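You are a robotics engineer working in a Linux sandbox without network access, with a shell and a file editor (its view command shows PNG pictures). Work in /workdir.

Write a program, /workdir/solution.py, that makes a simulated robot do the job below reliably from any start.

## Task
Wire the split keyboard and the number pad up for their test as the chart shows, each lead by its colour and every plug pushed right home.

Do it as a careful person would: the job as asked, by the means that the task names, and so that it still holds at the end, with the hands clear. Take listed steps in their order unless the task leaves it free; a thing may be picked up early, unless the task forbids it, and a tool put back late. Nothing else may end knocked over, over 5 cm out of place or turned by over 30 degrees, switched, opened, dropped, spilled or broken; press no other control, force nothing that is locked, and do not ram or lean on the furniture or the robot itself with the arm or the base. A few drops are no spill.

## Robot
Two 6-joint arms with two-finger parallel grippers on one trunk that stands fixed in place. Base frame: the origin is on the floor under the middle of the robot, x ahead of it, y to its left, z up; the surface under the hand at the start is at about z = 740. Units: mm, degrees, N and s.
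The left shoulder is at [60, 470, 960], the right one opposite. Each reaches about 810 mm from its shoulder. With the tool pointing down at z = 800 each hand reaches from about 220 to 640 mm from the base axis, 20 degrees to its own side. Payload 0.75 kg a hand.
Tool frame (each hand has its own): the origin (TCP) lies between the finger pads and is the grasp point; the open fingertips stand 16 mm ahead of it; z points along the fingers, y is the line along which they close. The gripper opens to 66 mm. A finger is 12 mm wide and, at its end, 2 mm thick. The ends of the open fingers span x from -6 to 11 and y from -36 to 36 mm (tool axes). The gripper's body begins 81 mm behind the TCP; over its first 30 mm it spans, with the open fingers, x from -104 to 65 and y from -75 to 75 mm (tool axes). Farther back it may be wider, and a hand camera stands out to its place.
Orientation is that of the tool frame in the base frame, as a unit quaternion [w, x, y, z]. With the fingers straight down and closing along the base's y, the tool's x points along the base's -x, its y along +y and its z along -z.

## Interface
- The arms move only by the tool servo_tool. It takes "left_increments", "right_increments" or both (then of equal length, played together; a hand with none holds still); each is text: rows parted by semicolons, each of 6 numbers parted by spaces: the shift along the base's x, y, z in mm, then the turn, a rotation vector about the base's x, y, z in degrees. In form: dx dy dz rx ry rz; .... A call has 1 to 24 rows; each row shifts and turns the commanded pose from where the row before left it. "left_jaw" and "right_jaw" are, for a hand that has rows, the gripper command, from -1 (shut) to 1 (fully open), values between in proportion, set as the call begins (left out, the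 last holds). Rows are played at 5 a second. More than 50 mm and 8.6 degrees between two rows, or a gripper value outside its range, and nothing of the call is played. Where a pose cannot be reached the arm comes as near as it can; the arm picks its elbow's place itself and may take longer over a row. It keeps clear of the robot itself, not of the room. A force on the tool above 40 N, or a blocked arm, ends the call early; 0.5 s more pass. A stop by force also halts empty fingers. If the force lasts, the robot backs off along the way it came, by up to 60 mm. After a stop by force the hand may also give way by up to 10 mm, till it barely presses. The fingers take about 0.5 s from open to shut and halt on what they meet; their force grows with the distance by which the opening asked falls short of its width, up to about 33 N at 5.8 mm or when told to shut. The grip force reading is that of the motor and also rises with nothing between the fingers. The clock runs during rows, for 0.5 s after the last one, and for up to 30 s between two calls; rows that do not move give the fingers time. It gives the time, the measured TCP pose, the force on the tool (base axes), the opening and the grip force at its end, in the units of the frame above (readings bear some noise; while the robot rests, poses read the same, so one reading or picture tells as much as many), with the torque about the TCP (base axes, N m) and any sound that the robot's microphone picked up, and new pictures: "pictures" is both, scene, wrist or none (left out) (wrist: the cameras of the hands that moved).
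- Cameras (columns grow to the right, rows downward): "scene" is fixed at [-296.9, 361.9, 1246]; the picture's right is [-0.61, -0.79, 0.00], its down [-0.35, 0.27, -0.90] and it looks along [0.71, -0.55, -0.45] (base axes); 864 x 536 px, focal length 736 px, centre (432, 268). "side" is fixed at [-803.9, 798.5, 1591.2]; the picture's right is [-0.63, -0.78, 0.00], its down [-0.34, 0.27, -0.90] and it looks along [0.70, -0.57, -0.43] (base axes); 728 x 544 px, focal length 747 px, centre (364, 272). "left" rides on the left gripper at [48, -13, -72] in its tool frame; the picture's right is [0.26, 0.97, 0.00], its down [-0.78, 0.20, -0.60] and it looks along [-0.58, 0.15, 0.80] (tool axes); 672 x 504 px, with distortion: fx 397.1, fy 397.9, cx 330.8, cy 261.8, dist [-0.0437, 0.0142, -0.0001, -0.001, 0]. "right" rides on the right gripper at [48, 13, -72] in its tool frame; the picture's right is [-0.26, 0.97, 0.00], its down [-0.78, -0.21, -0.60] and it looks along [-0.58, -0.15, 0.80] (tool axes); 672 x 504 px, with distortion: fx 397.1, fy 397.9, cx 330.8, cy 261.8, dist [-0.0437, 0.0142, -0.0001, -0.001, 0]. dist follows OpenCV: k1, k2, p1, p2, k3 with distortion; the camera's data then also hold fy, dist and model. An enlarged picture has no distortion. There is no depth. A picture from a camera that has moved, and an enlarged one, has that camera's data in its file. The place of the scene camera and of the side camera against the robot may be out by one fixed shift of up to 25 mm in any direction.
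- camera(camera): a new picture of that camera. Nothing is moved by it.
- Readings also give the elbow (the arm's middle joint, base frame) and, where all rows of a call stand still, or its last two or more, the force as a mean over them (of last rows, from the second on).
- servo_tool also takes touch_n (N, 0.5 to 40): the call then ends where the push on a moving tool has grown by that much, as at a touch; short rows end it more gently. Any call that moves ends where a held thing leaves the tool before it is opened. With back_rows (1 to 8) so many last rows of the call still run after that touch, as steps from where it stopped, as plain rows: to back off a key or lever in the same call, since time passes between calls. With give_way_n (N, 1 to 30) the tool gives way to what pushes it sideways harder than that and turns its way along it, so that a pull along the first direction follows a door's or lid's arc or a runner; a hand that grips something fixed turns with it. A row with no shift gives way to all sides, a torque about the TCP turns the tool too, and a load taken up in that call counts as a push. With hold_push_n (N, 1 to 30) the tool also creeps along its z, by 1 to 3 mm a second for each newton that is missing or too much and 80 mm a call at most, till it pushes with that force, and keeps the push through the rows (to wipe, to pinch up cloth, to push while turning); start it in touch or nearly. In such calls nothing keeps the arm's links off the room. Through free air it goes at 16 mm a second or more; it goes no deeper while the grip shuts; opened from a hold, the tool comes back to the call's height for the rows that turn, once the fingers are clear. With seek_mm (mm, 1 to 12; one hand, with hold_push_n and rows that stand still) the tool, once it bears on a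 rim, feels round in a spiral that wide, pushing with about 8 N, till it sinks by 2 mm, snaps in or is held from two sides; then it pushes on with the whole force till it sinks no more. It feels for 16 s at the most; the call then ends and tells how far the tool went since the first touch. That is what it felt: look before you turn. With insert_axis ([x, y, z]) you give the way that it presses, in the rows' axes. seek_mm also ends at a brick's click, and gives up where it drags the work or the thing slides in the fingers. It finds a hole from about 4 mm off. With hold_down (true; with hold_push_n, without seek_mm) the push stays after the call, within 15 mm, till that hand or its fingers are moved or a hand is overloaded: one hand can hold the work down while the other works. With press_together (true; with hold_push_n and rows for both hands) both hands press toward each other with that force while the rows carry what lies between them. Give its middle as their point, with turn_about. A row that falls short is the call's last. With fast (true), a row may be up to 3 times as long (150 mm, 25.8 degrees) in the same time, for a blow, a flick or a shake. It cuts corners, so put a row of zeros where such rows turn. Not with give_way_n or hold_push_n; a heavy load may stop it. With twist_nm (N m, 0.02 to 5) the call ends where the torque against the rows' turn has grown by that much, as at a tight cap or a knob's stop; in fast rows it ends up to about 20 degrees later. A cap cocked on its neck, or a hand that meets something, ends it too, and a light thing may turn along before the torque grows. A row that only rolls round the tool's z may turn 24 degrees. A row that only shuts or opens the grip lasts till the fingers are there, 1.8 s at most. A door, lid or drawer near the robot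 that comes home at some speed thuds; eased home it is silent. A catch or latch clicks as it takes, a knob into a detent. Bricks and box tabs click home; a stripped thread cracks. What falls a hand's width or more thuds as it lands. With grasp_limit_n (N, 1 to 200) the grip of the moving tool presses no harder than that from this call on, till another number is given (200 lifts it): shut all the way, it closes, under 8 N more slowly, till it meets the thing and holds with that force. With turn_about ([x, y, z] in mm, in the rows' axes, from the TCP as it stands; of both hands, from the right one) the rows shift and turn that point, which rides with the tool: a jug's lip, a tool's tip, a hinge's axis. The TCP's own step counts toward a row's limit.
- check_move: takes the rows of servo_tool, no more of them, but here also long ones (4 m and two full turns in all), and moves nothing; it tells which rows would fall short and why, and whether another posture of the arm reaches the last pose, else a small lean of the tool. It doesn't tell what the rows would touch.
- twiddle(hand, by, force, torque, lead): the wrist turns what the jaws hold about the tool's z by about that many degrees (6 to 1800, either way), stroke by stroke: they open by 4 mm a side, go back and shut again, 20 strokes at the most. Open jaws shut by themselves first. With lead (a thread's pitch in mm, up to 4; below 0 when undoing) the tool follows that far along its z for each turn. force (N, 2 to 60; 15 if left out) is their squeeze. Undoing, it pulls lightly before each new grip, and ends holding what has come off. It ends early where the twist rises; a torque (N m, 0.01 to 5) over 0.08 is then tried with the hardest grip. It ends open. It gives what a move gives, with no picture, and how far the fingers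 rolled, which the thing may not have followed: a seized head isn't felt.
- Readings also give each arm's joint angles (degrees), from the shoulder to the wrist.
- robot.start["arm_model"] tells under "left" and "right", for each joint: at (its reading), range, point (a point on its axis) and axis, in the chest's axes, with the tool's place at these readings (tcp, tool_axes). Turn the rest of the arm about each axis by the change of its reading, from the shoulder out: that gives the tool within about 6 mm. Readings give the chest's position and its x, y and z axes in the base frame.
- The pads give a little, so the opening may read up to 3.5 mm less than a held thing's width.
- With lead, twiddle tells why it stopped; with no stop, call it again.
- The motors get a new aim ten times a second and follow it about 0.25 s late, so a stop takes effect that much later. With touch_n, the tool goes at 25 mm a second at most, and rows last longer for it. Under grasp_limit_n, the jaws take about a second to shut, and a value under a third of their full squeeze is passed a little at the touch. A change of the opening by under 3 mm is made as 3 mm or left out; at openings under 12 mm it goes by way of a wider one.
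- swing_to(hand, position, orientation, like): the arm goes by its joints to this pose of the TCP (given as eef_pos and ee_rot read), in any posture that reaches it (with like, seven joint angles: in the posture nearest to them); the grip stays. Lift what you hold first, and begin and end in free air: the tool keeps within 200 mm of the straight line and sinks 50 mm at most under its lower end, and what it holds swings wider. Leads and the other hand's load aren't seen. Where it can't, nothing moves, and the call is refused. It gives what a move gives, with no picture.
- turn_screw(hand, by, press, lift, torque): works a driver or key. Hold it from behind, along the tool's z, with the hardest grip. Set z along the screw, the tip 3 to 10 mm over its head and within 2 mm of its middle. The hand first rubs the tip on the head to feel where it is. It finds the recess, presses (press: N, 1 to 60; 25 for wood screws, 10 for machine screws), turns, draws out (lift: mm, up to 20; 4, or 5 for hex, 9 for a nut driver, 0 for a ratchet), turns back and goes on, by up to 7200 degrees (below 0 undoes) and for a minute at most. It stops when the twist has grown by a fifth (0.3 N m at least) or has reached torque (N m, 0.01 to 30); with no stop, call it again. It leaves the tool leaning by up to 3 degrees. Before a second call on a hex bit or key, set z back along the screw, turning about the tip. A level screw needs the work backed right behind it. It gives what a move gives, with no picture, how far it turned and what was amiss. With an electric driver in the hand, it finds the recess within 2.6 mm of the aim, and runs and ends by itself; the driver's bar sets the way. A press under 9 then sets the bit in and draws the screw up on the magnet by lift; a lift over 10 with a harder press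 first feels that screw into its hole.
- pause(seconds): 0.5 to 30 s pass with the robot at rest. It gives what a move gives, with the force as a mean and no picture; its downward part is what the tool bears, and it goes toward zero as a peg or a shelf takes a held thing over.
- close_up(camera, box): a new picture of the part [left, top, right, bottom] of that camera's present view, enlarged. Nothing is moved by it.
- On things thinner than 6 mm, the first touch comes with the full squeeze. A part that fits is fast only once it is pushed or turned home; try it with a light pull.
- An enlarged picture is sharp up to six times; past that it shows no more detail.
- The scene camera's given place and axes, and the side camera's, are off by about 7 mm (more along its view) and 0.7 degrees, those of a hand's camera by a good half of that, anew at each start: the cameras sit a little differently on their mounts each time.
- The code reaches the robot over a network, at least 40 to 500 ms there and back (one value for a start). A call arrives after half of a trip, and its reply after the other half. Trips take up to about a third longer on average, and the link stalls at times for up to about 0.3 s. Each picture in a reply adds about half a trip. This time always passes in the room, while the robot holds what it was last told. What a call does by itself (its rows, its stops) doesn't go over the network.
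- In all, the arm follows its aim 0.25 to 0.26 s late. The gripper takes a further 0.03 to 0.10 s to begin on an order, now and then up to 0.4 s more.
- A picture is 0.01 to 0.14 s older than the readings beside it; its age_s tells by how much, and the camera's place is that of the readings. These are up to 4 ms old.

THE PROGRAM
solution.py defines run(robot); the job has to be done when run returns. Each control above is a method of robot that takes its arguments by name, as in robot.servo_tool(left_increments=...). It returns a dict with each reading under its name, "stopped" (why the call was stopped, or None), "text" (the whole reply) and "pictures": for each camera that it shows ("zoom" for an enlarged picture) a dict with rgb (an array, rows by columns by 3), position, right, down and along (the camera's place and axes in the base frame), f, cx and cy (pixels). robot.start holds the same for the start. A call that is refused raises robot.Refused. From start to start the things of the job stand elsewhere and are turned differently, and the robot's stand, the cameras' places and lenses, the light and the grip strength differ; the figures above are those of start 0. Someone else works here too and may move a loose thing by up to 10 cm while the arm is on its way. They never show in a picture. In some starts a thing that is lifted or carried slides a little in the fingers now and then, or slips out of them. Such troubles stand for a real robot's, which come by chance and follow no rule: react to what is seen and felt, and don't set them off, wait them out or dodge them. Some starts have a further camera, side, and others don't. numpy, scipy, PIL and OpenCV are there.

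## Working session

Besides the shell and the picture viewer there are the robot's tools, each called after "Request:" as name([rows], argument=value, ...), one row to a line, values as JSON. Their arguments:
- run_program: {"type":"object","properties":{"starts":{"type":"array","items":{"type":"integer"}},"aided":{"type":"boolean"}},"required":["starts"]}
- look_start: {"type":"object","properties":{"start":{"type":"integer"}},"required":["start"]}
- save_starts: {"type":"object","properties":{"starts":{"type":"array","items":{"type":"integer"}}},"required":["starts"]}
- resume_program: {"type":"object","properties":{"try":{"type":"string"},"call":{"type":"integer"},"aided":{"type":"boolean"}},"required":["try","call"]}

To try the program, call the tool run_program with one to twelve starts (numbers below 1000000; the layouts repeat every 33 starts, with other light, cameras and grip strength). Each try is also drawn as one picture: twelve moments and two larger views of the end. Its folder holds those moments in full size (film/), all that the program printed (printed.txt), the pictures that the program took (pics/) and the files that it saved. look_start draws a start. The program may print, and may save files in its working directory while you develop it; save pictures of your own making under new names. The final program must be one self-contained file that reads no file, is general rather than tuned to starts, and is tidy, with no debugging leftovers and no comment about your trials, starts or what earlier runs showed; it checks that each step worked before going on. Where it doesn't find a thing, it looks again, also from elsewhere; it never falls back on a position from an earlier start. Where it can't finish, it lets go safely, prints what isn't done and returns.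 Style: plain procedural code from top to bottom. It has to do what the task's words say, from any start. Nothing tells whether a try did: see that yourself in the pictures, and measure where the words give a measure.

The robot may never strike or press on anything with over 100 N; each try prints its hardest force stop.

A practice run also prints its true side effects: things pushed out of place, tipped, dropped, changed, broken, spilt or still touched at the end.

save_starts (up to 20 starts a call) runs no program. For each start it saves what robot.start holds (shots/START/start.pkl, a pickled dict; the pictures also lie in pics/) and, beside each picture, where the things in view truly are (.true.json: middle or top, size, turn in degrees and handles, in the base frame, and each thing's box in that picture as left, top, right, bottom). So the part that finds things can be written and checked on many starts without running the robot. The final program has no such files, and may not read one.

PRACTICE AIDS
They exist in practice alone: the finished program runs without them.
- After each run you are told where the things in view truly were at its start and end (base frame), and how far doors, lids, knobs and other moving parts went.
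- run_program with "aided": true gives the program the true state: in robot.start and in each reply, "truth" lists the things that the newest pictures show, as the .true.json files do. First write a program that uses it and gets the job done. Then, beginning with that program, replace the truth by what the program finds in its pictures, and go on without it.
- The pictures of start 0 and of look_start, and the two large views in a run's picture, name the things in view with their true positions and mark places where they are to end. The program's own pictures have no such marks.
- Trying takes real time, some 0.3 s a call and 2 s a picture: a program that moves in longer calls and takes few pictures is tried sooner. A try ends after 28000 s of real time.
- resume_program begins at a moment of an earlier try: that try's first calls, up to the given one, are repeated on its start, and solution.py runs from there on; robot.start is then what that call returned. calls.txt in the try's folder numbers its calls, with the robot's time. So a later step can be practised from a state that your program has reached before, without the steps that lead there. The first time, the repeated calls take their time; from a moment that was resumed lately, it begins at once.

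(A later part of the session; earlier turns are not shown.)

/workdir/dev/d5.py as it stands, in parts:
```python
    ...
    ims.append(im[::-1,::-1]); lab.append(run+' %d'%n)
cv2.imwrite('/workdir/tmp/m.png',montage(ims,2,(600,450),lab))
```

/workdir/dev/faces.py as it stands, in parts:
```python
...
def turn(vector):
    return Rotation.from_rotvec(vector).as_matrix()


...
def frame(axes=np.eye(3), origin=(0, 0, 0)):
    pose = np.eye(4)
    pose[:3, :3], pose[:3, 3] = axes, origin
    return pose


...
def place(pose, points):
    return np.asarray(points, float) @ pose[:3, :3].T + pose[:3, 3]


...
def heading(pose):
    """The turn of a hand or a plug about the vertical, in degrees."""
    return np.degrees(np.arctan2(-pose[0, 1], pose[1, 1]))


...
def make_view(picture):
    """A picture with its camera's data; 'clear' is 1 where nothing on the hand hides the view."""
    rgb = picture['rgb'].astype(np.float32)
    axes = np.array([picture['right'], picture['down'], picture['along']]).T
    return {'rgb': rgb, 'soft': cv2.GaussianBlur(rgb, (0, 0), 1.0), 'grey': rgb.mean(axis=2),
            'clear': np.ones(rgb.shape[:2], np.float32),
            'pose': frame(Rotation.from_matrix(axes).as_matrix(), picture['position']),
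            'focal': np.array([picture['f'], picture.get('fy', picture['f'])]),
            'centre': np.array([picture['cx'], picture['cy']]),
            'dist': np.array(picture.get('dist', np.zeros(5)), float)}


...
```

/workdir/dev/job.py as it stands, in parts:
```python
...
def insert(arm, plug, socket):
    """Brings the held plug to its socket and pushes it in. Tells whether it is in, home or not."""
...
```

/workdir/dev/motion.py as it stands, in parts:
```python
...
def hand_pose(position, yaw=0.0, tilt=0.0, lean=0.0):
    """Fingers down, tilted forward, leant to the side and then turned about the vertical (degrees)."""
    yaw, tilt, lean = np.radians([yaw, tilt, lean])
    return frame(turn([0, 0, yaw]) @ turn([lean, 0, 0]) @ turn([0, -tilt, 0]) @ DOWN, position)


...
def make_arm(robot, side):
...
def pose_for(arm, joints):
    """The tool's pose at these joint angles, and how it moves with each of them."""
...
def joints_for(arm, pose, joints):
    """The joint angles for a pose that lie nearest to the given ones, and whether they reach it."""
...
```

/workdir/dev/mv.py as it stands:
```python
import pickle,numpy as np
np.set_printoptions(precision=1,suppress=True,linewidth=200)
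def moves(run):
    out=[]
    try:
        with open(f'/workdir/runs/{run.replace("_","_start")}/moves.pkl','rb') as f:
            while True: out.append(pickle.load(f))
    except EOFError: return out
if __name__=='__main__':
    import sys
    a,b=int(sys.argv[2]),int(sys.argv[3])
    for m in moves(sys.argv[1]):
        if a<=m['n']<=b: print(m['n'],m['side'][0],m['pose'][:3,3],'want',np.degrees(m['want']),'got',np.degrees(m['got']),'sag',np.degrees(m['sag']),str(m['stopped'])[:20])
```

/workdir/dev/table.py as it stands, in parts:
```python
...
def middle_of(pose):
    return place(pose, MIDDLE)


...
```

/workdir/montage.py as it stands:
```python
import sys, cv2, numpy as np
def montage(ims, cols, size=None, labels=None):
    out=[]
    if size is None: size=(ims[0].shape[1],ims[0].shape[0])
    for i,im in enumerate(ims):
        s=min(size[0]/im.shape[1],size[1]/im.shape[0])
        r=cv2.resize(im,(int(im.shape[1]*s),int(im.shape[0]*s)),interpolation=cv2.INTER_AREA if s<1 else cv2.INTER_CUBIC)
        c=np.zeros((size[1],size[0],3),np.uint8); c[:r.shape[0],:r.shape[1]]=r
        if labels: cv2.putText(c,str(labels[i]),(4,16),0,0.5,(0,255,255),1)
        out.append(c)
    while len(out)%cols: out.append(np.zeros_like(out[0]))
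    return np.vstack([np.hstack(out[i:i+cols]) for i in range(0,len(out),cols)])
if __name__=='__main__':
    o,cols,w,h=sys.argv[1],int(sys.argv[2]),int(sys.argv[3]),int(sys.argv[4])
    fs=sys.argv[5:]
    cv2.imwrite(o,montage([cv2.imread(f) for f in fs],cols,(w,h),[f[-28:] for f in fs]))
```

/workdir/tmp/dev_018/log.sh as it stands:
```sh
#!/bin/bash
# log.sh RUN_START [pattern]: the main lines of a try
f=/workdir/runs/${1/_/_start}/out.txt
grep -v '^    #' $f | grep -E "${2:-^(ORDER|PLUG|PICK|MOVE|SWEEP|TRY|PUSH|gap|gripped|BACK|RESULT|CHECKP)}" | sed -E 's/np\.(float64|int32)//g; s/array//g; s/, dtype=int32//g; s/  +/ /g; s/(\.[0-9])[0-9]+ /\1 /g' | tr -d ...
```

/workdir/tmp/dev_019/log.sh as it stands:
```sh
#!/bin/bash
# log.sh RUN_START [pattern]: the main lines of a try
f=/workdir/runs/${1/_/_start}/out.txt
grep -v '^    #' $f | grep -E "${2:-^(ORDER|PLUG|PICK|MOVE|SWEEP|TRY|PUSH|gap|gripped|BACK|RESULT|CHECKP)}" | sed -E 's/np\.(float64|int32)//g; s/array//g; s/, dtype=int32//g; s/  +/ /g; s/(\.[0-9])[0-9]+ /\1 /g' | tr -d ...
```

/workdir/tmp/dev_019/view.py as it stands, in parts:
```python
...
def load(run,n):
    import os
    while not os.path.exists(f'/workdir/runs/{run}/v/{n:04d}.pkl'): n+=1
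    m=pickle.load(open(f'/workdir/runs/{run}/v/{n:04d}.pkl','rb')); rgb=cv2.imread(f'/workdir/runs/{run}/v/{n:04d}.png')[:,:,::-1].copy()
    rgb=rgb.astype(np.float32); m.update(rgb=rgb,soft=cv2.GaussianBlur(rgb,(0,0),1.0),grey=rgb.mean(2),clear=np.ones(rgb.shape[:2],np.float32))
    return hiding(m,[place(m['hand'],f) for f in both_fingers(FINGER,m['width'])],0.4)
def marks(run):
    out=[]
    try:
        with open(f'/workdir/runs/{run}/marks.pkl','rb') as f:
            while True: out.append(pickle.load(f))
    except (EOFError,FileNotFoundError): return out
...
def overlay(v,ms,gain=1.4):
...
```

```bash
cd /workdir; cat > dev/d8.py <<'E'
import sys,pickle,glob,types; sys.path.insert(0,'/workdir/dev')
from job import *
from mv import moves
for run in ('020_9','020_30','020_4'):
    ms=[m for m in moves(run) if abs(np.degrees(m['got'][3]))>50 or np.degrees(m['got'][4])<10]
    print(run,len(ms),[(m['n'],int(m['pose'][0,3]),int(m['pose'][1,3]),*np.int32(np.degrees(m['got'][3:5])).tolist()) for m in ms][::3][:30])
s=pickle.load(open(sorted(glob.glob('/workdir/shots/*/start.pkl'))[0],'rb'))
arm=make_arm(types.SimpleNamespace(start=s),'right')
for z in (790,825,870):
  for tilt in (0,10,20):
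    print(z,tilt,[ (x,int(np.degrees(joints_for(arm,hand_pose((x,-470,z),0,tilt),np.radians([0,30,90,0,55,0]))[0][4]))) for x in range(260,520,30)])
E
python dev/d8.py; for s in 9 30 4; do echo; dev/log.sh 020_$s '^(ORDER|MOVE|SWEEP|TRY|PUSH|gripped.*False|BACK|RESULT.*False)' 90 | tr '\n' ';' | sed 's/home //g'; done
```

```text
020_9 10 [(308, 470, -585, -52, 36), (311, 471, -582, -55, 35), (316, 429, -525, -54, 38), (319, 426, -527, -53, 39)]
020_30 44 [(174, 339, -192, 14, 9), (236, 341, -391, -54, 7), (241, 367, -388, -68, 7), (246, 364, -399, -83, 5), (249, 370, -399, -81, 5), (252, 379, -400, -69, 6), (255, 395, -400, -62, 5), (258, 399, -399, -43, 7), (292, 271, -487, -57, 26), (300, 394, -495, 44, 3), (305, 394, -504, 56, 4), (308, 394, -504, 52, 4), (311, 399, -504, 49, 5), (314, 404, -504, 50, 5), (339, 282, -214, 50, 21)]
020_4 21 [(530, 431, -275, -51, 38), (536, 374, -291, -53, 37), (539, 375, -291, -54, 37), (722, 390, -356, -53, 18), (734, 399, -348, -42, 8), (826, 460, 195, -86, 21), (829, 477, 195, -89, 21)]
790 0 [(260, 26), (290, 28), (320, 31), (350, 33), (380, 36), (410, 39), (440, 42), (470, 46), (500, 50)]
790 10 [(260, 13), (290, 15), (320, 17), (350, 19), (380, 22), (410, 25), (440, 28), (470, 31), (500, 35)]
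790 20 [(260, -1), (290, 0), (320, 2), (350, 4), (380, 7), (410, 10), (440, 13), (470, 16), (500, 20)]
825 0 [(260, 36), (290, 37), (320, 39), (350, 41), (380, 43), (410, 45), (440, 48), (470, 51), (500, 55)]
825 10 [(260, 25), (290, 25), (320, 26), (350, 28), (380, 30), (410, 32), (440, 34), (470, 37), (500, 40)]
825 20 [(260, 13), (290, 12), (320, 13), (350, 14), (380, 15), (410, 17), (440, 20), (470, 22), (500, 25)]
870 0 [(260, 49), (290, 49), (320, 49), (350, 50), (380, 52), (410, 54), (440, 56), (470, 58), (500, 62)]
870 10 [(260, 40), (290, 38), (320, 38), (350, 38), (380, 39), (410, 41), (440, 43), (470, 45), (500, 48)]
870 20 [(260, 30), (290, 27), (320, 26), (350, 26), (380, 26), (410, 27), (440, 29), (470, 31), (500, 33)]

ORDER [white, black, red, yellow, blue] [[0. 0.5 0. 0. 0. ];TRY large jack microphone right 20 True [30.6 0.2 0.52];TRY large jack tester right 20 True [30.4 -0.2 1.08];TRY power tester right 20 True [10.0 -0.2 0.88];MOVE to [ 433.7 -543.6 742.3 0. 0. -74.66];TRY power supply right 20 True [ 9.5 -0.2 0.61];TRY small jack right half left 20 True [18.0 -1.2 1.48];gripped 0.0 False [-3.0 -4.7 25.7 -5.6 25.1 1.67];MOVE to [430.6 -4.1 745.6 0. 0. -87.25];gripped 0.0 False [-40.1 -2.2 28.1 -0.7 14.2 0.5 ];MOVE to [431.0 35.8 746.0 0. 0. -85.56];TRY small jack left half left 30 True [15.2 1.8 -0.29];MOVE to [ 416.6 -144.0 743.5 0. 0. -83.17];TRY wide usb tester right 20 True [ 9.0 -0.0 -0.25];TRY narrow usb number pad right 30 True [ 6.9 -0.2 0.11];TRY wide usb tester right 20 True [ 9.1 -0.1 0.78];TRY narrow usb left half left 30 True [ 7.3 -0.3 0.09];
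ORDER [white, black, red, yellow, blue] [[0.2 0. 0. 0. 0. ];MOVE to [ 295. -215.1 751.3 0. 0. 90. ];TRY large jack tester right 20 True [30.9 -0.3 1.75];TRY large jack microphone right 20 True [32.5 -0.3 1.67];MOVE to [ 281.0 -503.1 741.7 0. 0. -85.65];TRY power supply right 20 True [10.0 0.1 0.8 ];MOVE to [ 280. -195.1 743.2 0. 0. 90. ];TRY power tester right 20 True [10. -0.8 0.89];MOVE to [343.9 184.3 746.1 0. 0. 73.72];gripped 2.0 False [-38.2 -0.2 32.2 13.4 19.6 -2.33];MOVE to [344.2 184.2 746.1 0. 0. 72.49];gripped 2.0 False [-31.1 -0.3 30.9 17.3 18.7 -3.42];MOVE to [344.2 204.2 745.8 0. 0. 72.56];MOVE to [343.0 184.5 745.9 0. 0. 77.26];TRY small jack right half left 20 True [14.1 -0.4 0.88];TRY small jack left half left 20 True [14.6 -1.8 1.14];TRY wide usb tester right 20 True [ 9.1 -0.3 0.66];MOVE to [310. 84.8 744.7 0. 0. 90. ];TRY narrow usb number pad right 20 True [ 6.9 -0.8 -0.22];SWEEP right -32 1 room 218.8 length 56.50;MOVE to [ 280.8 -223.1 745.1 0. 0. -86.55];TRY wide usb tester right 20 True [ 9.6 -0.7 0.67];MOVE to [310. 124.8 744.2 0. 0. 90. ];BACK OUT;TRY narrow usb left half left 20 True [ 7.4 -0.6 0.35];
ORDER [white, blue, black, red, yellow] [[1.6 3.0 0. 0. 0. ];MOVE to [ 385. -264.6 749.2 0. 0. 90. ];TRY large jack tester right 20 True [30.2 0.3 1.33];TRY large jack microphone right 20 True [30.3 -0.7 1.1 ];TRY narrow usb left half right 30 True [ 6.9 -1.1 -0.08];MOVE to [ 416.7 -372.5 744.2 0. 0. -82.85];TRY wide usb tester right 20 False [ 0.7 -7.3 -4.01];TRY wide usb tester right 20 False [ 0.1 -7.5 -1.04];TRY wide usb tester right 20 False [ 4.4 -2.7 -1.24];gripped 0.0 False [-63.8 -73.4 47.3 -7.3 19.7 -8.57];MOVE to [ 396.5 -326.6 744.5 0. 0. -34.77];gripped 1.9 False [-40.1 -3.4 28.8 -0.3 19.4 -0.01];MOVE to [ 396.5 -306.6 743.8 0. 0. -34.66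];BACK OUT;gripped 0.0 False [-10.2 -3.2 21.3 -3.5 25.3 0.45];MOVE to [ 424.8 -288.6 744.6 0. 0. -45.2 ];gripped 0.0 False [-27.9 -3.5 31.7 3.1 18.7 -0.25];MOVE to [ 409.2 -269.1 743.1 0. 0. -48.41];TRY wide usb tester right 20 True [ 9.8 -0.7 0.04];TRY power supply right 20 True [ 9.8 -0.5 -0.17];MOVE to [ 438.0 -430.1 747.5 0. 0. -54.83];gripped 0.0 False [-27.3 -4.1 33.1 -6.7 26.7 0.86];MOVE to [ 413.4 -362.7 745.2 0. 0. -16.85];TRY power tester right 20 True [ 9.7 -0.3 0.43];MOVE to [448.2 194.9 746.8 0. 0. 76.58];gripped 1.9 False [-31.7 2.0 29.8 10.1 21.6 -1.54];MOVE to [448.7 194.8 747.5 0. 0. 74.46];gripped 0.0 False [-8.6 3.3 27.0 15.5 21.5 -2.28];MOVE to [448.8 194.8 747.3 0. 0. 74.06];gripped 1.9 False [-32.3 2.8 28.9 7.5 21.4 -1.38];MOVE to [432.7 155.0 746.7 0. 0. 78.61];gripped 0.0 False [-11.2 3.9 27.4 13.7 21.2 -2.14];SWEEP left 40 -1 room 34.7 length 35.28;MOVE to [415. 147.3 748.4 0. 0. -90. ];MOVE to [400. 195.3 747.2 0. 0. 90. ];TRY small jack right half left 20 True [14.7 3.4 -0.79];TRY small jack left half left 30 True [17.1 2.0 -0.13];TRY wide usb tester right 20 True [ 9.1 -0.1 -0.04];TRY narrow usb number pad right 20 True [ 6.5 -0.7 -0. ];PUSH AGAIN 3.7 False;PUSH AGAIN 0.6 False;
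```

```bash
cd /workdir; python - <<'E'
import cv2,glob
fs=sorted(glob.glob('/workdir/runs/020_start30/film/*')); print([f.split('/')[-1] for f in fs])
im=cv2.imread(fs[0]); print(im.shape)
im=cv2.imread('/workdir/start0/pics/000_scene.png'); 
import json; d=json.load(open('/workdir/start0/pics/000_scene.json')); print(d)
c=cv2.resize(im[90:290,480:760],None,fx=4,fy=4,interpolation=cv2.INTER_CUBIC)
import numpy as np
P=np.array(d['position']);R=np.array([d['right'],d['down'],d['along']])
def px(p):
    l=R@(np.array(p)-P); return tuple(np.int32((l[:2]/l[2]*d['f']+[d['cx'],d['cy']]-[480,90])*4))
for x in (470,520):
  for z in (740,815,850,890):
    cv2.circle(c,px((x,-447,z)),3,(0,0,255),-1); cv2.putText(c,f'{x},{z}',px((x,-447,z)),0,0.4,(0,255,255))
cv2.imwrite('/workdir/tmp/m.png',c)
E
```

```text
['00_0s.png', '01_43s.png', '02_91s.png', '03_131s.png', '04_207s.png', '05_330s.png', '06_506s.png', '07_663s.png', '08_816s.png', '09_955s.png', '10_1176s.png', '11_1394s.png']
(400, 640, 3)
{'position': [-296.9, 361.9, 1246.0], 'right': [-0.6102, -0.7923, 0.0], 'down': [-0.353, 0.2719, -0.8952], 'along': [0.7093, -0.5462, -0.4456], 'f': 736.3, 'cx': 432.0, 'cy': 268.0, 'age_s': 0.094}
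```

View /workdir/tmp/m.png

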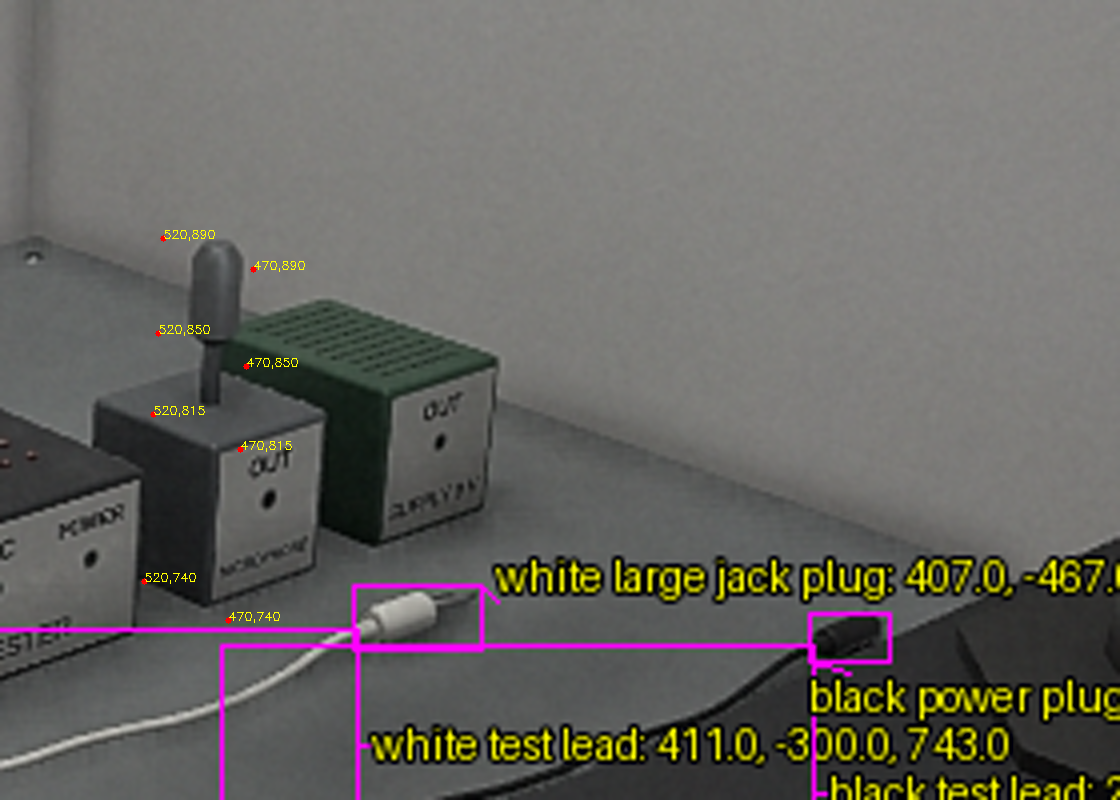

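```bash
cd /workdir; f() { sed -E 's/  +/ /g; s/(\.[0-9])[0-9]+/\1/g; s/np\.(float64|int32)//g' | cut -c1-${1:-170}; }; awk '/^CHECKPOINT [0-9]+ blue tester/{c++} c==1' runs/020_start4/out.txt | grep -v "fit \|^down on" | awk '/^gripped/{g++} g>=2' | f | sed -n 1,42p
```

```text
gripped 14.9 True [-13.3 1.8 18.4 0.6 19.3 0.8]
 #381 r 5 at [ 422.1 -351.2 824.2] aim [-1.7 0.8 5.8] F [ 6. 3. -8.] w 14.9 t554/643
held [-11.5 0.3 17.8 0.3 19.5 0.6] 0.7
 #383 r 15 at [ 465.3 -268.1 799.4] aim [-1.3 18.4 2.7 ] F [-7. -9. 2.] w 14.9 t558/653
 #384 r 4 at [ 480.9 -263.3 790.6] aim [-8.1 38.0 5.2] F [-11. -19. 5.] w 14.9 t560/656
held [-11.9 0.0 18.1 0.5 18.4 0.2] 0.7
face [-0.0 0.4 -0.5 0.0 0.1 0.0] 5 5 wwwcc 0.1 
 #387 r 5 at [ 493.4 -262.7 786.6] aim [-4.3 53.4 11.6] F [-24. -27. 8.] w 14.9 t563/664
 #388 r 6 at [ 495.4 -263.5 788.7] aim [ 0.8 52.5 27.0] F [ -7. -16. -1.] w 14.9 t565/668
touch [ -0.7 -10.9 -5.4] [ -0.7 -21.8 -5.4] [ -7. -15.9 -0.9]
 #389 r 4 at [ 485.6 -262.4 794.2] aim [-15.2 48.2 15.1] F [ 8. -10. -4.] w 14.9 t566/672
held [-11.9 -0.0 18.2 0.4 18.2 0.1] 0.6
face [ 0.2 -0.1 0.0 -0.0 -0.6 0.1] 8 6 wwwwwc 1.1 
 #392 r 4 at [ 488.4 -261.8 789.7] aim [-7.3 49.7 9.5] F [-16. -23. 5.] w 14.9 t569/679
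 #393 r 3 at [ 490.9 -261. 791.7] aim [-6.4 55.5 16.3 ] F [-17. -26. 2.] w 14.9 t570/682
 #394 r 3 at [ 493.7 -261.1 793.7] aim [-7.2 60.1 20.3] F [-13. -25. 2.] w 14.9 t572/686
ready [0. 0. 0.4] [-1.4 -7.7 -0.1]
 #395 r 5 at [ 495.2 -261.2 791.3] aim [-10.3 63.5 12.7 ] F [-18. -28. 8.] w 14.9 t574/689
feel 0 [ 0.0 -7.8 -2.6] [-18.4 -28. 7.7]
 #396 r 2 at [ 496. -261.4 791.8] aim [-1.2 63.5 30.8] F [-14. -24. -3.] w 14.9 t575/692
feel 1 [ 0.8 -8.0 -2.0] [-14.4 -24.3 -3. ]
 #397 r 2 at [ 496. -261.5 792. ] aim [-2.0 63.3 30.9] F [-15. -24. -4.] w 14.9 t576/695
feel 2 [ 0.8 -8.1 -1.9] [-14.8 -23.9 -3.9]
 #398 r 2 at [ 496.3 -261.7 792.4] aim [-1.9 64.7 31.4] F [-17. -26. -4.] w 14.9 t577/697
feel 3 [ 1.1 -8.4 -1.5] [-17.1 -26.1 -3.6]
 #399 r 7 at [ 496.1 -268. 789.6] aim [0. 0. 0.] F [-1. -2. 1.] w 14.9 stopped in row 7 (right hand): the force on the tool passed its limit at 40 N (the reading t579/702
push 5 (0, 0, 0) [ 0.6 -14.7 -4.8 ] False [-0.7 -1.7 1.4] STOPPED
 #400 r 16 at [ 496.3 -266.5 790.2] aim [ 0.9 62.9 30.6] F [-16. -25. -2.] w 14.9 t583/711
push 1 (0, 0, 2) [ 0.8 -13.2 -4.2] False [-16.2 -25.3 -1.8] 
 #401 r 5 at [ 496. -268.5 789. ] aim [0. 0. 0.] F [-1. -1. 2.] w 14.9 stopped in row 5 (right hand): the force on the tool passed its limit at 40 N (the reading t585/715
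push 1 (0, 0, -2) [ 0.4 -15.4 -5.5 ] False [-1.2 -0.9 1.6] STOPPED
 #402 r 15 at [ 496.1 -261.5 790.3] aim [-8.6 60.3 10.8] F [-16. -26. 8.] w 14.9 t589/723
push -3 (0, 2, 0) [ 0.7 -7.8 -3.9] False [-16.1 -26.3 8.1] 
 #403 r 6 at [ 496.2 -261.3 790.4] aim [ 1.2 49.2 24.9] F [ -8. -18. -2.] w 14.9 t591/727
push -3 (0, -2, 0) [ 0.7 -7.3 -4.0] False [ -8. -17.5 -1.9] 
TRY wide usb tester right 20 home False [ 0.7 -7.3 -4.0]
true T[496.0, -264.0, 777.0]/-91.0/88
 #405 r 5 at [ 492.8 -261.8 791.9] aim [-14.4 53.1 15.0] F [ 7. -13. -3.] w 14.9 t593/733
 #406 r 4 at [ 483.1 -259.5 794.3] aim [-22.4 62.0 15.4 ] F [ 8. -18. -5.] w 14.9 t594/736
held [-12.2 -0.3 18.4 -0.2 18. -0.8] 0.6
face [ 0.1 0.1 -0.0 0.0 0.1 -0.0] 7 6 wwwwwc 1.2 
 #409 r 6 at [ 495.2 -267.2 788.4] aim [0. 0. 0.] F [ 4. -1. 1.] w 14.9 stopped in row 6 (right hand): the force on the tool passed its limit at 40 N (the reading t598/74
```

```bash
cd /workdir; ls runs/020_start4/film; python - <<'E'
import cv2,glob,sys
sys.path.insert(0,'/workdir/dev'); sys.path.insert(0,'/workdir')
from view import *
fs=sorted(glob.glob('/workdir/runs/020_start4/film/*'))
ims=[cv2.resize(cv2.imread(f)[40:310,200:560],(640,480)) for f in fs[5:7]]
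ims+=[overlay(load('020_start4',n),[]) for n in (372,386)]
cv2.imwrite('/workdir/tmp/m.png',montage(ims,2,(640,480),['5','6','372','386']))
E
```

```text
00_0s.png
01_49s.png
02_96s.png
03_152s.png
04_242s.png
05_377s.png
06_610s.png
07_753s.png
08_930s.png
09_1146s.png
10_1412s.png
11_1719s.png
```

View /workdir/tmp/m.png

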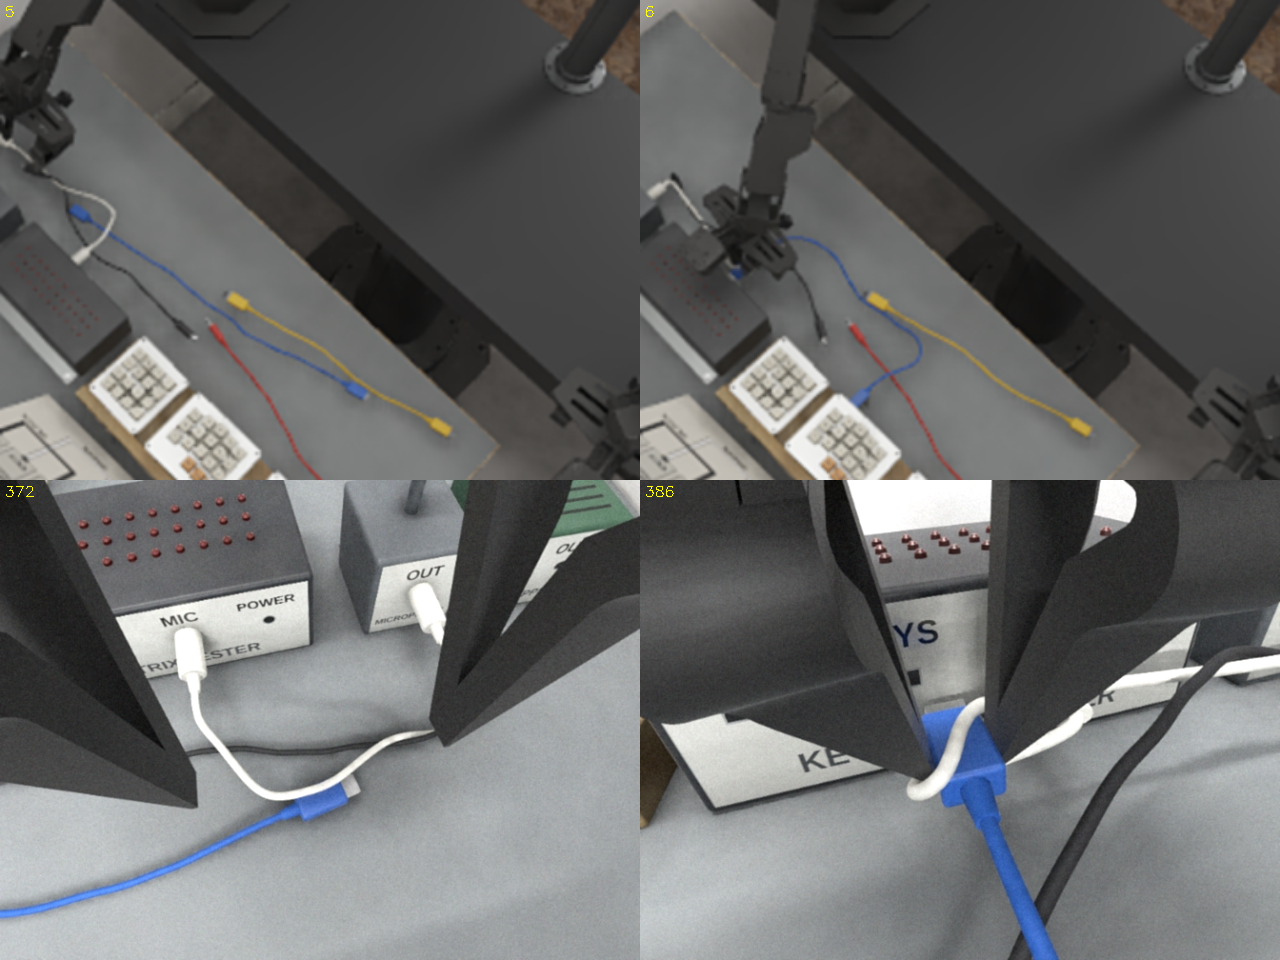

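```bash
cd /workdir; cat > dev/picks.py <<'E'
import sys,re
for run in sys.argv[1:]:
    L=open(f'/workdir/runs/{run.replace("_","_start")}/out.txt').read().split('\n'); n=0
    for l in L:
        m=re.match(r'    #(\d+)',l)
        if m: n=int(m.group(1)); last=l
        if l.startswith('PLUG'): plug=' '.join(l.split()[1:4]).rstrip(' [')[:12]
        if l.startswith('PICK'): pick=l.split()[1][0]+str([round(float(x)) for x in re.findall(r': (-?[\d.]+)',l)][:4]+[round(float(l.split()[-1][:-1]))]); n0=n; down=''
        if l.startswith('   fit'): fit=l
        if l.startswith('down ['): down=[round(float(x),1) for x in l[6:-1].split()][:3]; F=re.search(r'F \[.*?\]',last).group(); z=re.search(r'at \[(.*?)\]',last).group(1).split()[2]
        if l.startswith('gripped') and ('False' in l or len(sys.argv)==2):
            v=re.search(r'\[(.*?)\] ([\d.]+)',fit); p=[round(float(x),1) for x in v.group(1).split()]
            print(run,n0,plug,pick,'plug',p,v.group(2),'down',down,'z',z,re.sub(r' +',' ',F),l.split()[1:3])
E
python dev/picks.py 020_9 020_30 020_4
```

```text
020_9 416 red small ja l[17, 30, 0, 0, 0] plug [471.8, -30.1, 759.7, -8.6, -0.9, -93.7] 0.86 down [-4.7, 2.6, -1.9] z 774.4 F [ 2. -2. 3.] ['0.00', 'False']
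020_9 431 red small ja l[47, 20, 0, 0, 0] plug [473.7, -30.8, 758.5, -5.0, -3.6, -87.4] 0.86 down [2.2, 0.8, 4.2] z 764.6 F [-10. 9. 5.] ['0.00', 'False']
020_30 384 red small ja l[47, 20, -15, 0, 0] plug [406.7, 176.7, 744.5, -0.4, -1.4, 73.9] 0.95 down [-0.4, -0.2, -1.0] z 759.8 F [-8. 10. 8.] ['2.00', 'False']
020_30 396 red small ja l[39, 20, -15, 0, 0] plug [406.1, 177.5, 744.2, 3.0, 0.3, 73.7] 0.93 down [-1.2, 1.1, -1.5] z 759.8 F [-8. 10. 9.] ['2.00', 'False']
020_4 497 blue wide us r[13, 20, 0, 0, 4] plug [448.9, -297.0, 746.3, 0.0, 0.5, -35.1] 0.82 down [29.8, 26.5, -17.0] z 764.8 F [-1. -0. 3.] ['0.00', 'False']
020_4 510 blue wide us r[47, 20, 0, 0, 0] plug [449.4, -293.6, 745.9, -0.1, -0.8, -34.5] 0.74 down [-0.7, 2.9, -0.0] z 758.6 F [-6. -4. 6.] ['1.90', 'False']
020_4 543 blue wide us r[17, 20, 0, 0, 6] plug [397.9, -304.9, 752.2, -1.1, 6.0, -40.1] 0.49 down [-0.9, 0.1, 0.9] z 765.6 F [-2. -3. 5.] ['0.00', 'False']
020_4 556 blue wide us r[39, 20, 0, 0, 5] plug [401.9, -309.7, 746.2, 2.8, -3.4, -44.9] 0.78 down [-4.0, 0.6, -3.9] z 763.5 F [-6. -4. 19.] ['0.00', 'False']
020_4 695 black power r[39, 20, 8, 0, 0] plug [507.3, -438.3, 744.4, 4.8, 4.8, -53.6] 0.76 down [-3.0, 0.6, -0.5] z 760.5 F [-8. -2. 9.] ['0.00', 'False']
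020_4 769 red small ja l[39, 20, -8, 0, 0] plug [480.5, 219.6, 740.8, 0.6, 2.5, 79.3] 0.90 down [-0.3, -1.1, -1.1] z 756. F [-8. 8. 5.] ['1.90', 'False']
020_4 782 red small ja l[17, 20, -15, 0, 0] plug [480.8, 221.6, 740.9, -1.3, 1.2, 77.0] 0.87 down [-1.9, 1.3, -0.9] z 757.5 F [-11. 9. 9.] ['0.00', 'False']
020_4 795 red small ja l[39, 20, -8, 0, 0] plug [483.5, 220.0, 741.5, -1.8, 0.7, 76.5] 0.87 down [-0.1, -1.0, -0.8] z 756.4 F [-9. 9. 5.] ['1.90', 'False']
020_4 808 red small ja l[17, 20, -15, 0, 0] plug [475.5, 223.0, 740.5, -2.3, -0.2, 81.4] 0.90 down [0.1, 0.1, -1.3] z 757.1 F [-13. 8. 10.] ['0.00', 'False']
```

```bash
cd /workdir; python dev/view.py 020_9:417,432 020_30:385 020_4:770,783,511 3 480; awk '/^PICK/{c++} c>0' runs/020_start4/out.txt | grep -A14 -E "^    #770 " | sed -E 's/  +/ /g; s/(\.[0-9])[0-9]+/\1/g' | cut -c1-140
```

```text
(no output)
```

View /workdir/tmp/m.png

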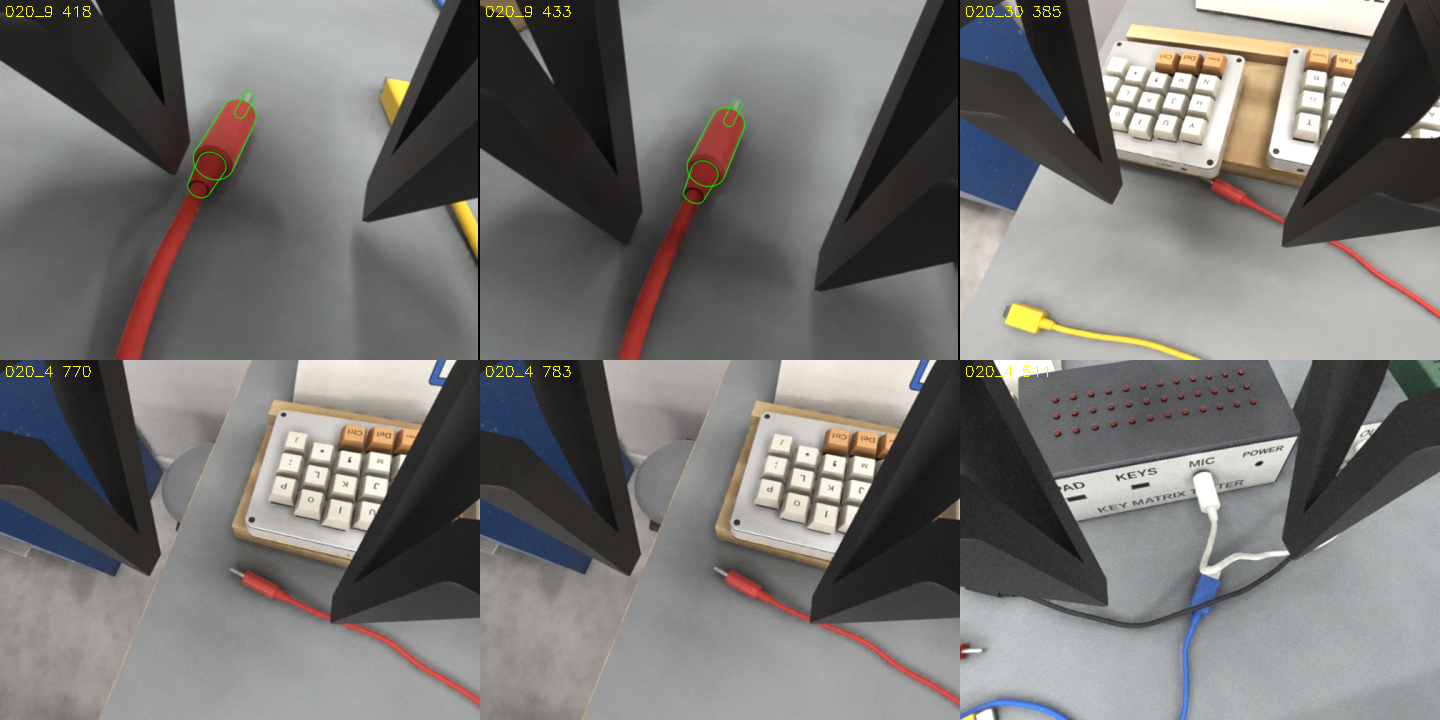

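```bash
cd /workdir; cat > dev/d9.py <<'E'
import sys,re,numpy as np
sys.path.insert(0,'/workdir/dev')
from job import *
from view import load,marks
for run in sys.argv[1:]:
    L=open(f'/workdir/runs/{run.replace("_","_start")}/out.txt').read().split('\n'); g=None; out=[]
    for l in L:
        if l.startswith('PLUG'): plug=l.split()[2]
        if l.startswith('down ['): down=[float(x) for x in l[6:-1].split()][2]
        if l.startswith('gripped'): g=np.array([float(x) for x in re.search(r'\[(.*?)\]',l).group(1).split()])
        if l.startswith('held') and g is not None:
            h=np.array([float(x) for x in re.search(r'\[(.*?)\]',l).group(1).split()]); t=np.radians(h[4])
            d=h[:3]-(2.75,0,11.5); along=-d[0]*np.cos(t)+d[2]*np.sin(t); below=d[0]*np.sin(t)+d[2]*np.cos(t)
            out.append('%s d%.1f a%.0f b%.1f p%.0f'%(plug[:3],down,along,below,h[4])); g=None
    print(run,' | '.join(out))
for run,ns in (('020_start9',(418,433)),('020_start4',(772,785,798,811))):
  for n,tag,d in marks(run):
    if tag=='plug' and any(abs(n-k)<3 for k in ns):
        v=load(run,n); m=middle_of(d['pose'])
        t=min([x for x in v['truth'] if d['colour'] in x['name'] and 'plug' in x['name']],key=lambda x:norm(x['centre']-m),default=None)
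        if t: print(run,n,m,t['centre'],t.get('tilt'))
E
cd tmp; python ../dev/d9.py 020_0 020_9 020_30 020_4
```

```text
020_0 pow d-3.3 a15 b1.3 p19 | pow d-4.0 a14 b2.8 p22 | sma d0.2 a18 b0.9 p19 | sma d-0.3 a16 b1.5 p19 | wid d-0.4 a17 b1.2 p21 | nar d-1.1 a16 b0.9 p30 | lar d0.9 a18 b-1.4 p29 | nar d-0.1 a21 b1.1 p21 | lar d0.8 a15 b0.7 p21 | lar d-0.2 a12 b3.4 p22 | lar d0.2 a20 b1.1 p30 | nar d-0.0 a19 b5.7 p11 | nar d0.4 a15 b0.9 p22 | nar d-0.5 a15 b1.1 p26
020_9 lar d2.0 a16 b-1.4 p20 | lar d-3.1 a15 b3.5 p22 | lar d1.2 a19 b-2.4 p20 | pow d-2.8 a13 b-0.3 p19 | pow d-2.8 a12 b0.1 p19 | sma d-1.9 a19 b3.9 p22 | sma d0.8 a13 b5.8 p25 | wid d0.1 a14 b1.8 p21 | nar d-0.9 a18 b2.5 p30 | wid d-0.2 a15 b3.4 p20 | nar d-1.7 a13 b4.5 p30
020_30 lar d0.3 a16 b-0.4 p18 | lar d1.5 a16 b-1.3 p19 | lar d0.5 a18 b-1.4 p23 | pow d-6.2 a16 b2.2 p23 | pow d-4.1 a14 b0.6 p18 | sma d-0.4 a18 b0.8 p20 | sma d-2.8 a14 b5.9 p20 | wid d-3.3 a18 b4.1 p21 | nar d-0.8 a15 b2.6 p18 | wid d-2.9 a18 b2.8 p21 | nar d-1.2 a22 b4.2 p14
020_4 lar d1.0 a18 b-2.1 p22 | lar d0.6 a16 b0.7 p20 | nar d-2.7 a16 b3.2 p30 | wid d-0.1 a16 b1.2 p20 | wid d-0.0 a17 b2.7 p22 | pow d-1.6 a17 b0.1 p18 | pow d-1.6 a14 b2.5 p20 | sma d0.9 a14 b2.1 p22 | sma d1.9 a17 b1.0 p25 | wid d-2.1 a18 b2.2 p17 | nar d2.0 a17 b1.0 p21
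020_start9 418 [472.72 -16.25 758.24] [468.0, -16.0, 746.0] 90
020_start9 433 [473.05 -16.86 757.12] [472.0, -18.0, 745.0] 90
020_start4 771 [493.13 197.18 746.86] [488.0, 209.0, 745.0] 90
020_start4 773 [477.89 205.81 741.12] [488.0, 209.0, 745.0] 90
020_start4 784 [495.59 197.72 747.56] [490.0, 209.0, 745.0] 90
020_start4 786 [477.63 207.99 741.29] [490.0, 209.0, 745.0] 90
020_start4 797 [496.58 197.25 747.35] [491.0, 209.0, 745.0] 90
020_start4 799 [480.26 206.43 741.87] [491.0, 209.0, 745.0] 90
020_start4 810 [491.82 199.55 746.73] [486.0, 211.0, 745.0] 90
020_start4 812 [473.4  209.17 740.85] [486.0, 211.0, 745.0] 90
```

```bash
cd /workdir; cat > dev/d10.py <<'E'
import sys,re,pickle,glob,types,numpy as np
sys.path.insert(0,'/workdir/dev')
from job import *
from view import marks
from scipy.optimize import least_squares
s=pickle.load(open(sorted(glob.glob('/workdir/shots/*/start.pkl'))[0],'rb'))
def data(run):
    out={'left':[],'right':[]}
    for n,tag,d in marks(run):
        v=pickle.load(open(f'/workdir/runs/{run}/v/{n:04d}.pkl','rb'))
        if tag=='plug' and d['quality']>0.72 and not d.get('hidden') and v['truth']:
            m=middle_of(d['pose'])
            t=min([x for x in v['truth'] if d['colour'] in x['name'] and 'plug' in x['name']],key=lambda x:norm(x['centre']-m),default=None)
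            if not t or norm(t['centre']-m)>30 or t['tilt']<89: continue
            yaw=t['yaw']+90; h=heading(d['pose']); yaw+=180*round((h-yaw)/180)
            out[v['side']].append(dict(n=n,q=v['joints'],T=inverse(v['hand'])@d['pose'],c=np.array(t['centre']),a=turn([0,0,np.radians(yaw)])[:,0],usb='usb' in d['kind'],eye=(inverse(v['hand'])@v['pose'])[:3,3]))
    return out
def resid(arm,rows,p):
    R=[]
    for r in rows:
        H=frame(origin=p[12:15])@pose_for(arm,r['q']+np.radians(p[:6]))[0]@frame(turn(np.radians(p[6:9])),p[9:12])
        P=H@r['T']; e=middle_of(P)-r['c']; ray=middle_of(P)-place(H,r['eye']); ray/=norm(ray)
        de=e@ray; R.append(np.r_[e-de*ray*0.6,np.degrees(np.cross(r['a'],P[:3,0]))*0.7])
    return np.array(R)
for run in sys.argv[1:]:
    run=run.replace('_','_start'); D_=data(run)
    for side,rows in D_.items():
        arm=make_arm(types.SimpleNamespace(start=s),side)
        if len(rows)<8: continue
        print(run,side,len(rows))
        for name,sc in (('tool',[0]*6+[4]*3+[0]*3+[4]*3),('joints',[2]*6+[0]*3+[0]*3+[4]*3),('both',[2]*6+[4]*3+[4]*3+[4]*3)):
            sc=np.array(sc,float)
            f=least_squares(lambda x:np.r_[resid(arm,rows,x*sc).ravel(),x],np.zeros(15),loss='soft_l1')
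            R=resid(arm,rows,f.x*sc)
            print('  ',name,'rms pos %.1f rot %.1f'%(np.sqrt((R[:,:3]**2).sum(1).mean()),np.sqrt((R[:,3:]**2).sum(1).mean())/0.7),(f.x*sc).round(1)[sc>0])
E
cd tmp; python ../dev/d10.py 020_0 020_9 020_30 020_4
```

```text
020_start0 left 17
   tool rms pos 3.8 rot 1.6 [ 1.6  1.1 -1.  -2.9 -1.6  2.1]
   joints rms pos 1.5 rot 1.1 [-1.  -0.3 -0.3  2.1  0.4 -0.7 -3.7 -1.8 -1.9]
   both rms pos 1.0 rot 1.1 [-1.2  0.1 -0.7  1.8 -0.1 -0.1  0.   1.   0.6 -0.4 -0.6  0.7 -7.4  0.   0.8]
020_start0 right 75
   tool rms pos 4.3 rot 3.1 [-0.1 -0.7 -4.5 -0.5  0.5  1. ]
   joints rms pos 3.7 rot 3.0 [-0.2  0.1  0.2  1.1  0.4 -4.9  3.3 -1.7  1.8]
   both rms pos 3.8 rot 2.9 [-0.1  0.2  0.   0.8  0.4 -0.8 -0.6 -0.2 -4.   1.5 -1.4 -0.6  3.1 -1.2  1.9]
020_start9 left 19
   tool rms pos 8.6 rot 3.1 [-2.3 -1.8  2.7  1.8  3.8 -0.8]
   joints rms pos 1.4 rot 0.9 [ 1.   0.6 -0.5 -4.4  0.8 -0.1  0.2 -4.3  0.5]
   both rms pos 1.3 rot 0.8 [ 1.   0.6 -0.6 -4.4  0.6 -0.   0.3  0.7  0.  -0.7  0.2  0.9 -0.6 -3.1  1.7]
020_start9 right 26
   tool rms pos 3.0 rot 2.2 [-0.   0.4 -0.8  0.1  0.4  0.7]
   joints rms pos 2.8 rot 2.3 [-0.   0.4 -0.2 -0.3  0.2 -0.8 -0.4  2.2  2.8]
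   both rms pos 2.9 rot 2.3 [ 0.   0.4 -0.1 -0.4  0.1 -0.2  0.1  0.3 -0.6  0.6  0.3 -1.6  0.3  2.   2.4]
020_start30 left 25
   tool rms pos 2.6 rot 1.6 [-0.8  0.5  2.3  2.7 -2.3  0.4]
   joints rms pos 1.5 rot 1.7 [ 0.   0.  -0.8 -1.4  0.4 -1.8 -5.6 -1.1 -4.2]
   both rms pos 1.3 rot 1.4 [-0.2  0.3 -1.  -1.5 -0.4 -0.4 -0.2  1.   1.8 -0.  -0.5  1.3 -8.4  0.9 -0.4]
020_start30 right 30
   tool rms pos 6.2 rot 2.7 [ 0.9 -0.3 -3.7  1.5 -6.7  0.2]
   joints rms pos 3.7 rot 2.4 [ 0.7  0.8 -0.2 -2.2  0.8 -1.8  3.2 -0.1  3.8]
   both rms pos 3.7 rot 2.2 [ 0.6  0.7 -0.2 -2.4  0.8 -0.4  0.2  0.9 -1.5 -0.   0.5 -3.3  2.8  0.5  1.8]
020_start4 left 26
   tool rms pos 6.3 rot 3.3 [-2.7  2.3 -0.3  7.4  8.1  3.7]
   joints rms pos 1.2 rot 1.5 [ 0.5  0.3 -0.8 -3.6  2.6  1.6  1.1 -4.9 -1.6]
   both rms pos 0.9 rot 1.4 [ 0.4  0.6 -0.9 -3.4  2.   0.3 -0.3  0.5 -1.3 -0.3 -0.7  2.4  0.3 -2.3  2.6]
020_start4 right 51
   tool rms pos 3.2 rot 1.7 [-0.4 -0.2  0.2 -1.3 -0.2 -0.5]
   joints rms pos 2.8 rot 1.6 [-0.3  0.5  0.5  0.9 -0.9 -0.1  0.9 -0.3  6.2]
   both rms pos 2.9 rot 1.5 [-0.2  0.6  0.2  0.8 -0.6  0.  -0.6 -0.1  0.   0.6 -0.6 -2.8  0.6 -0.6  3.6]
```

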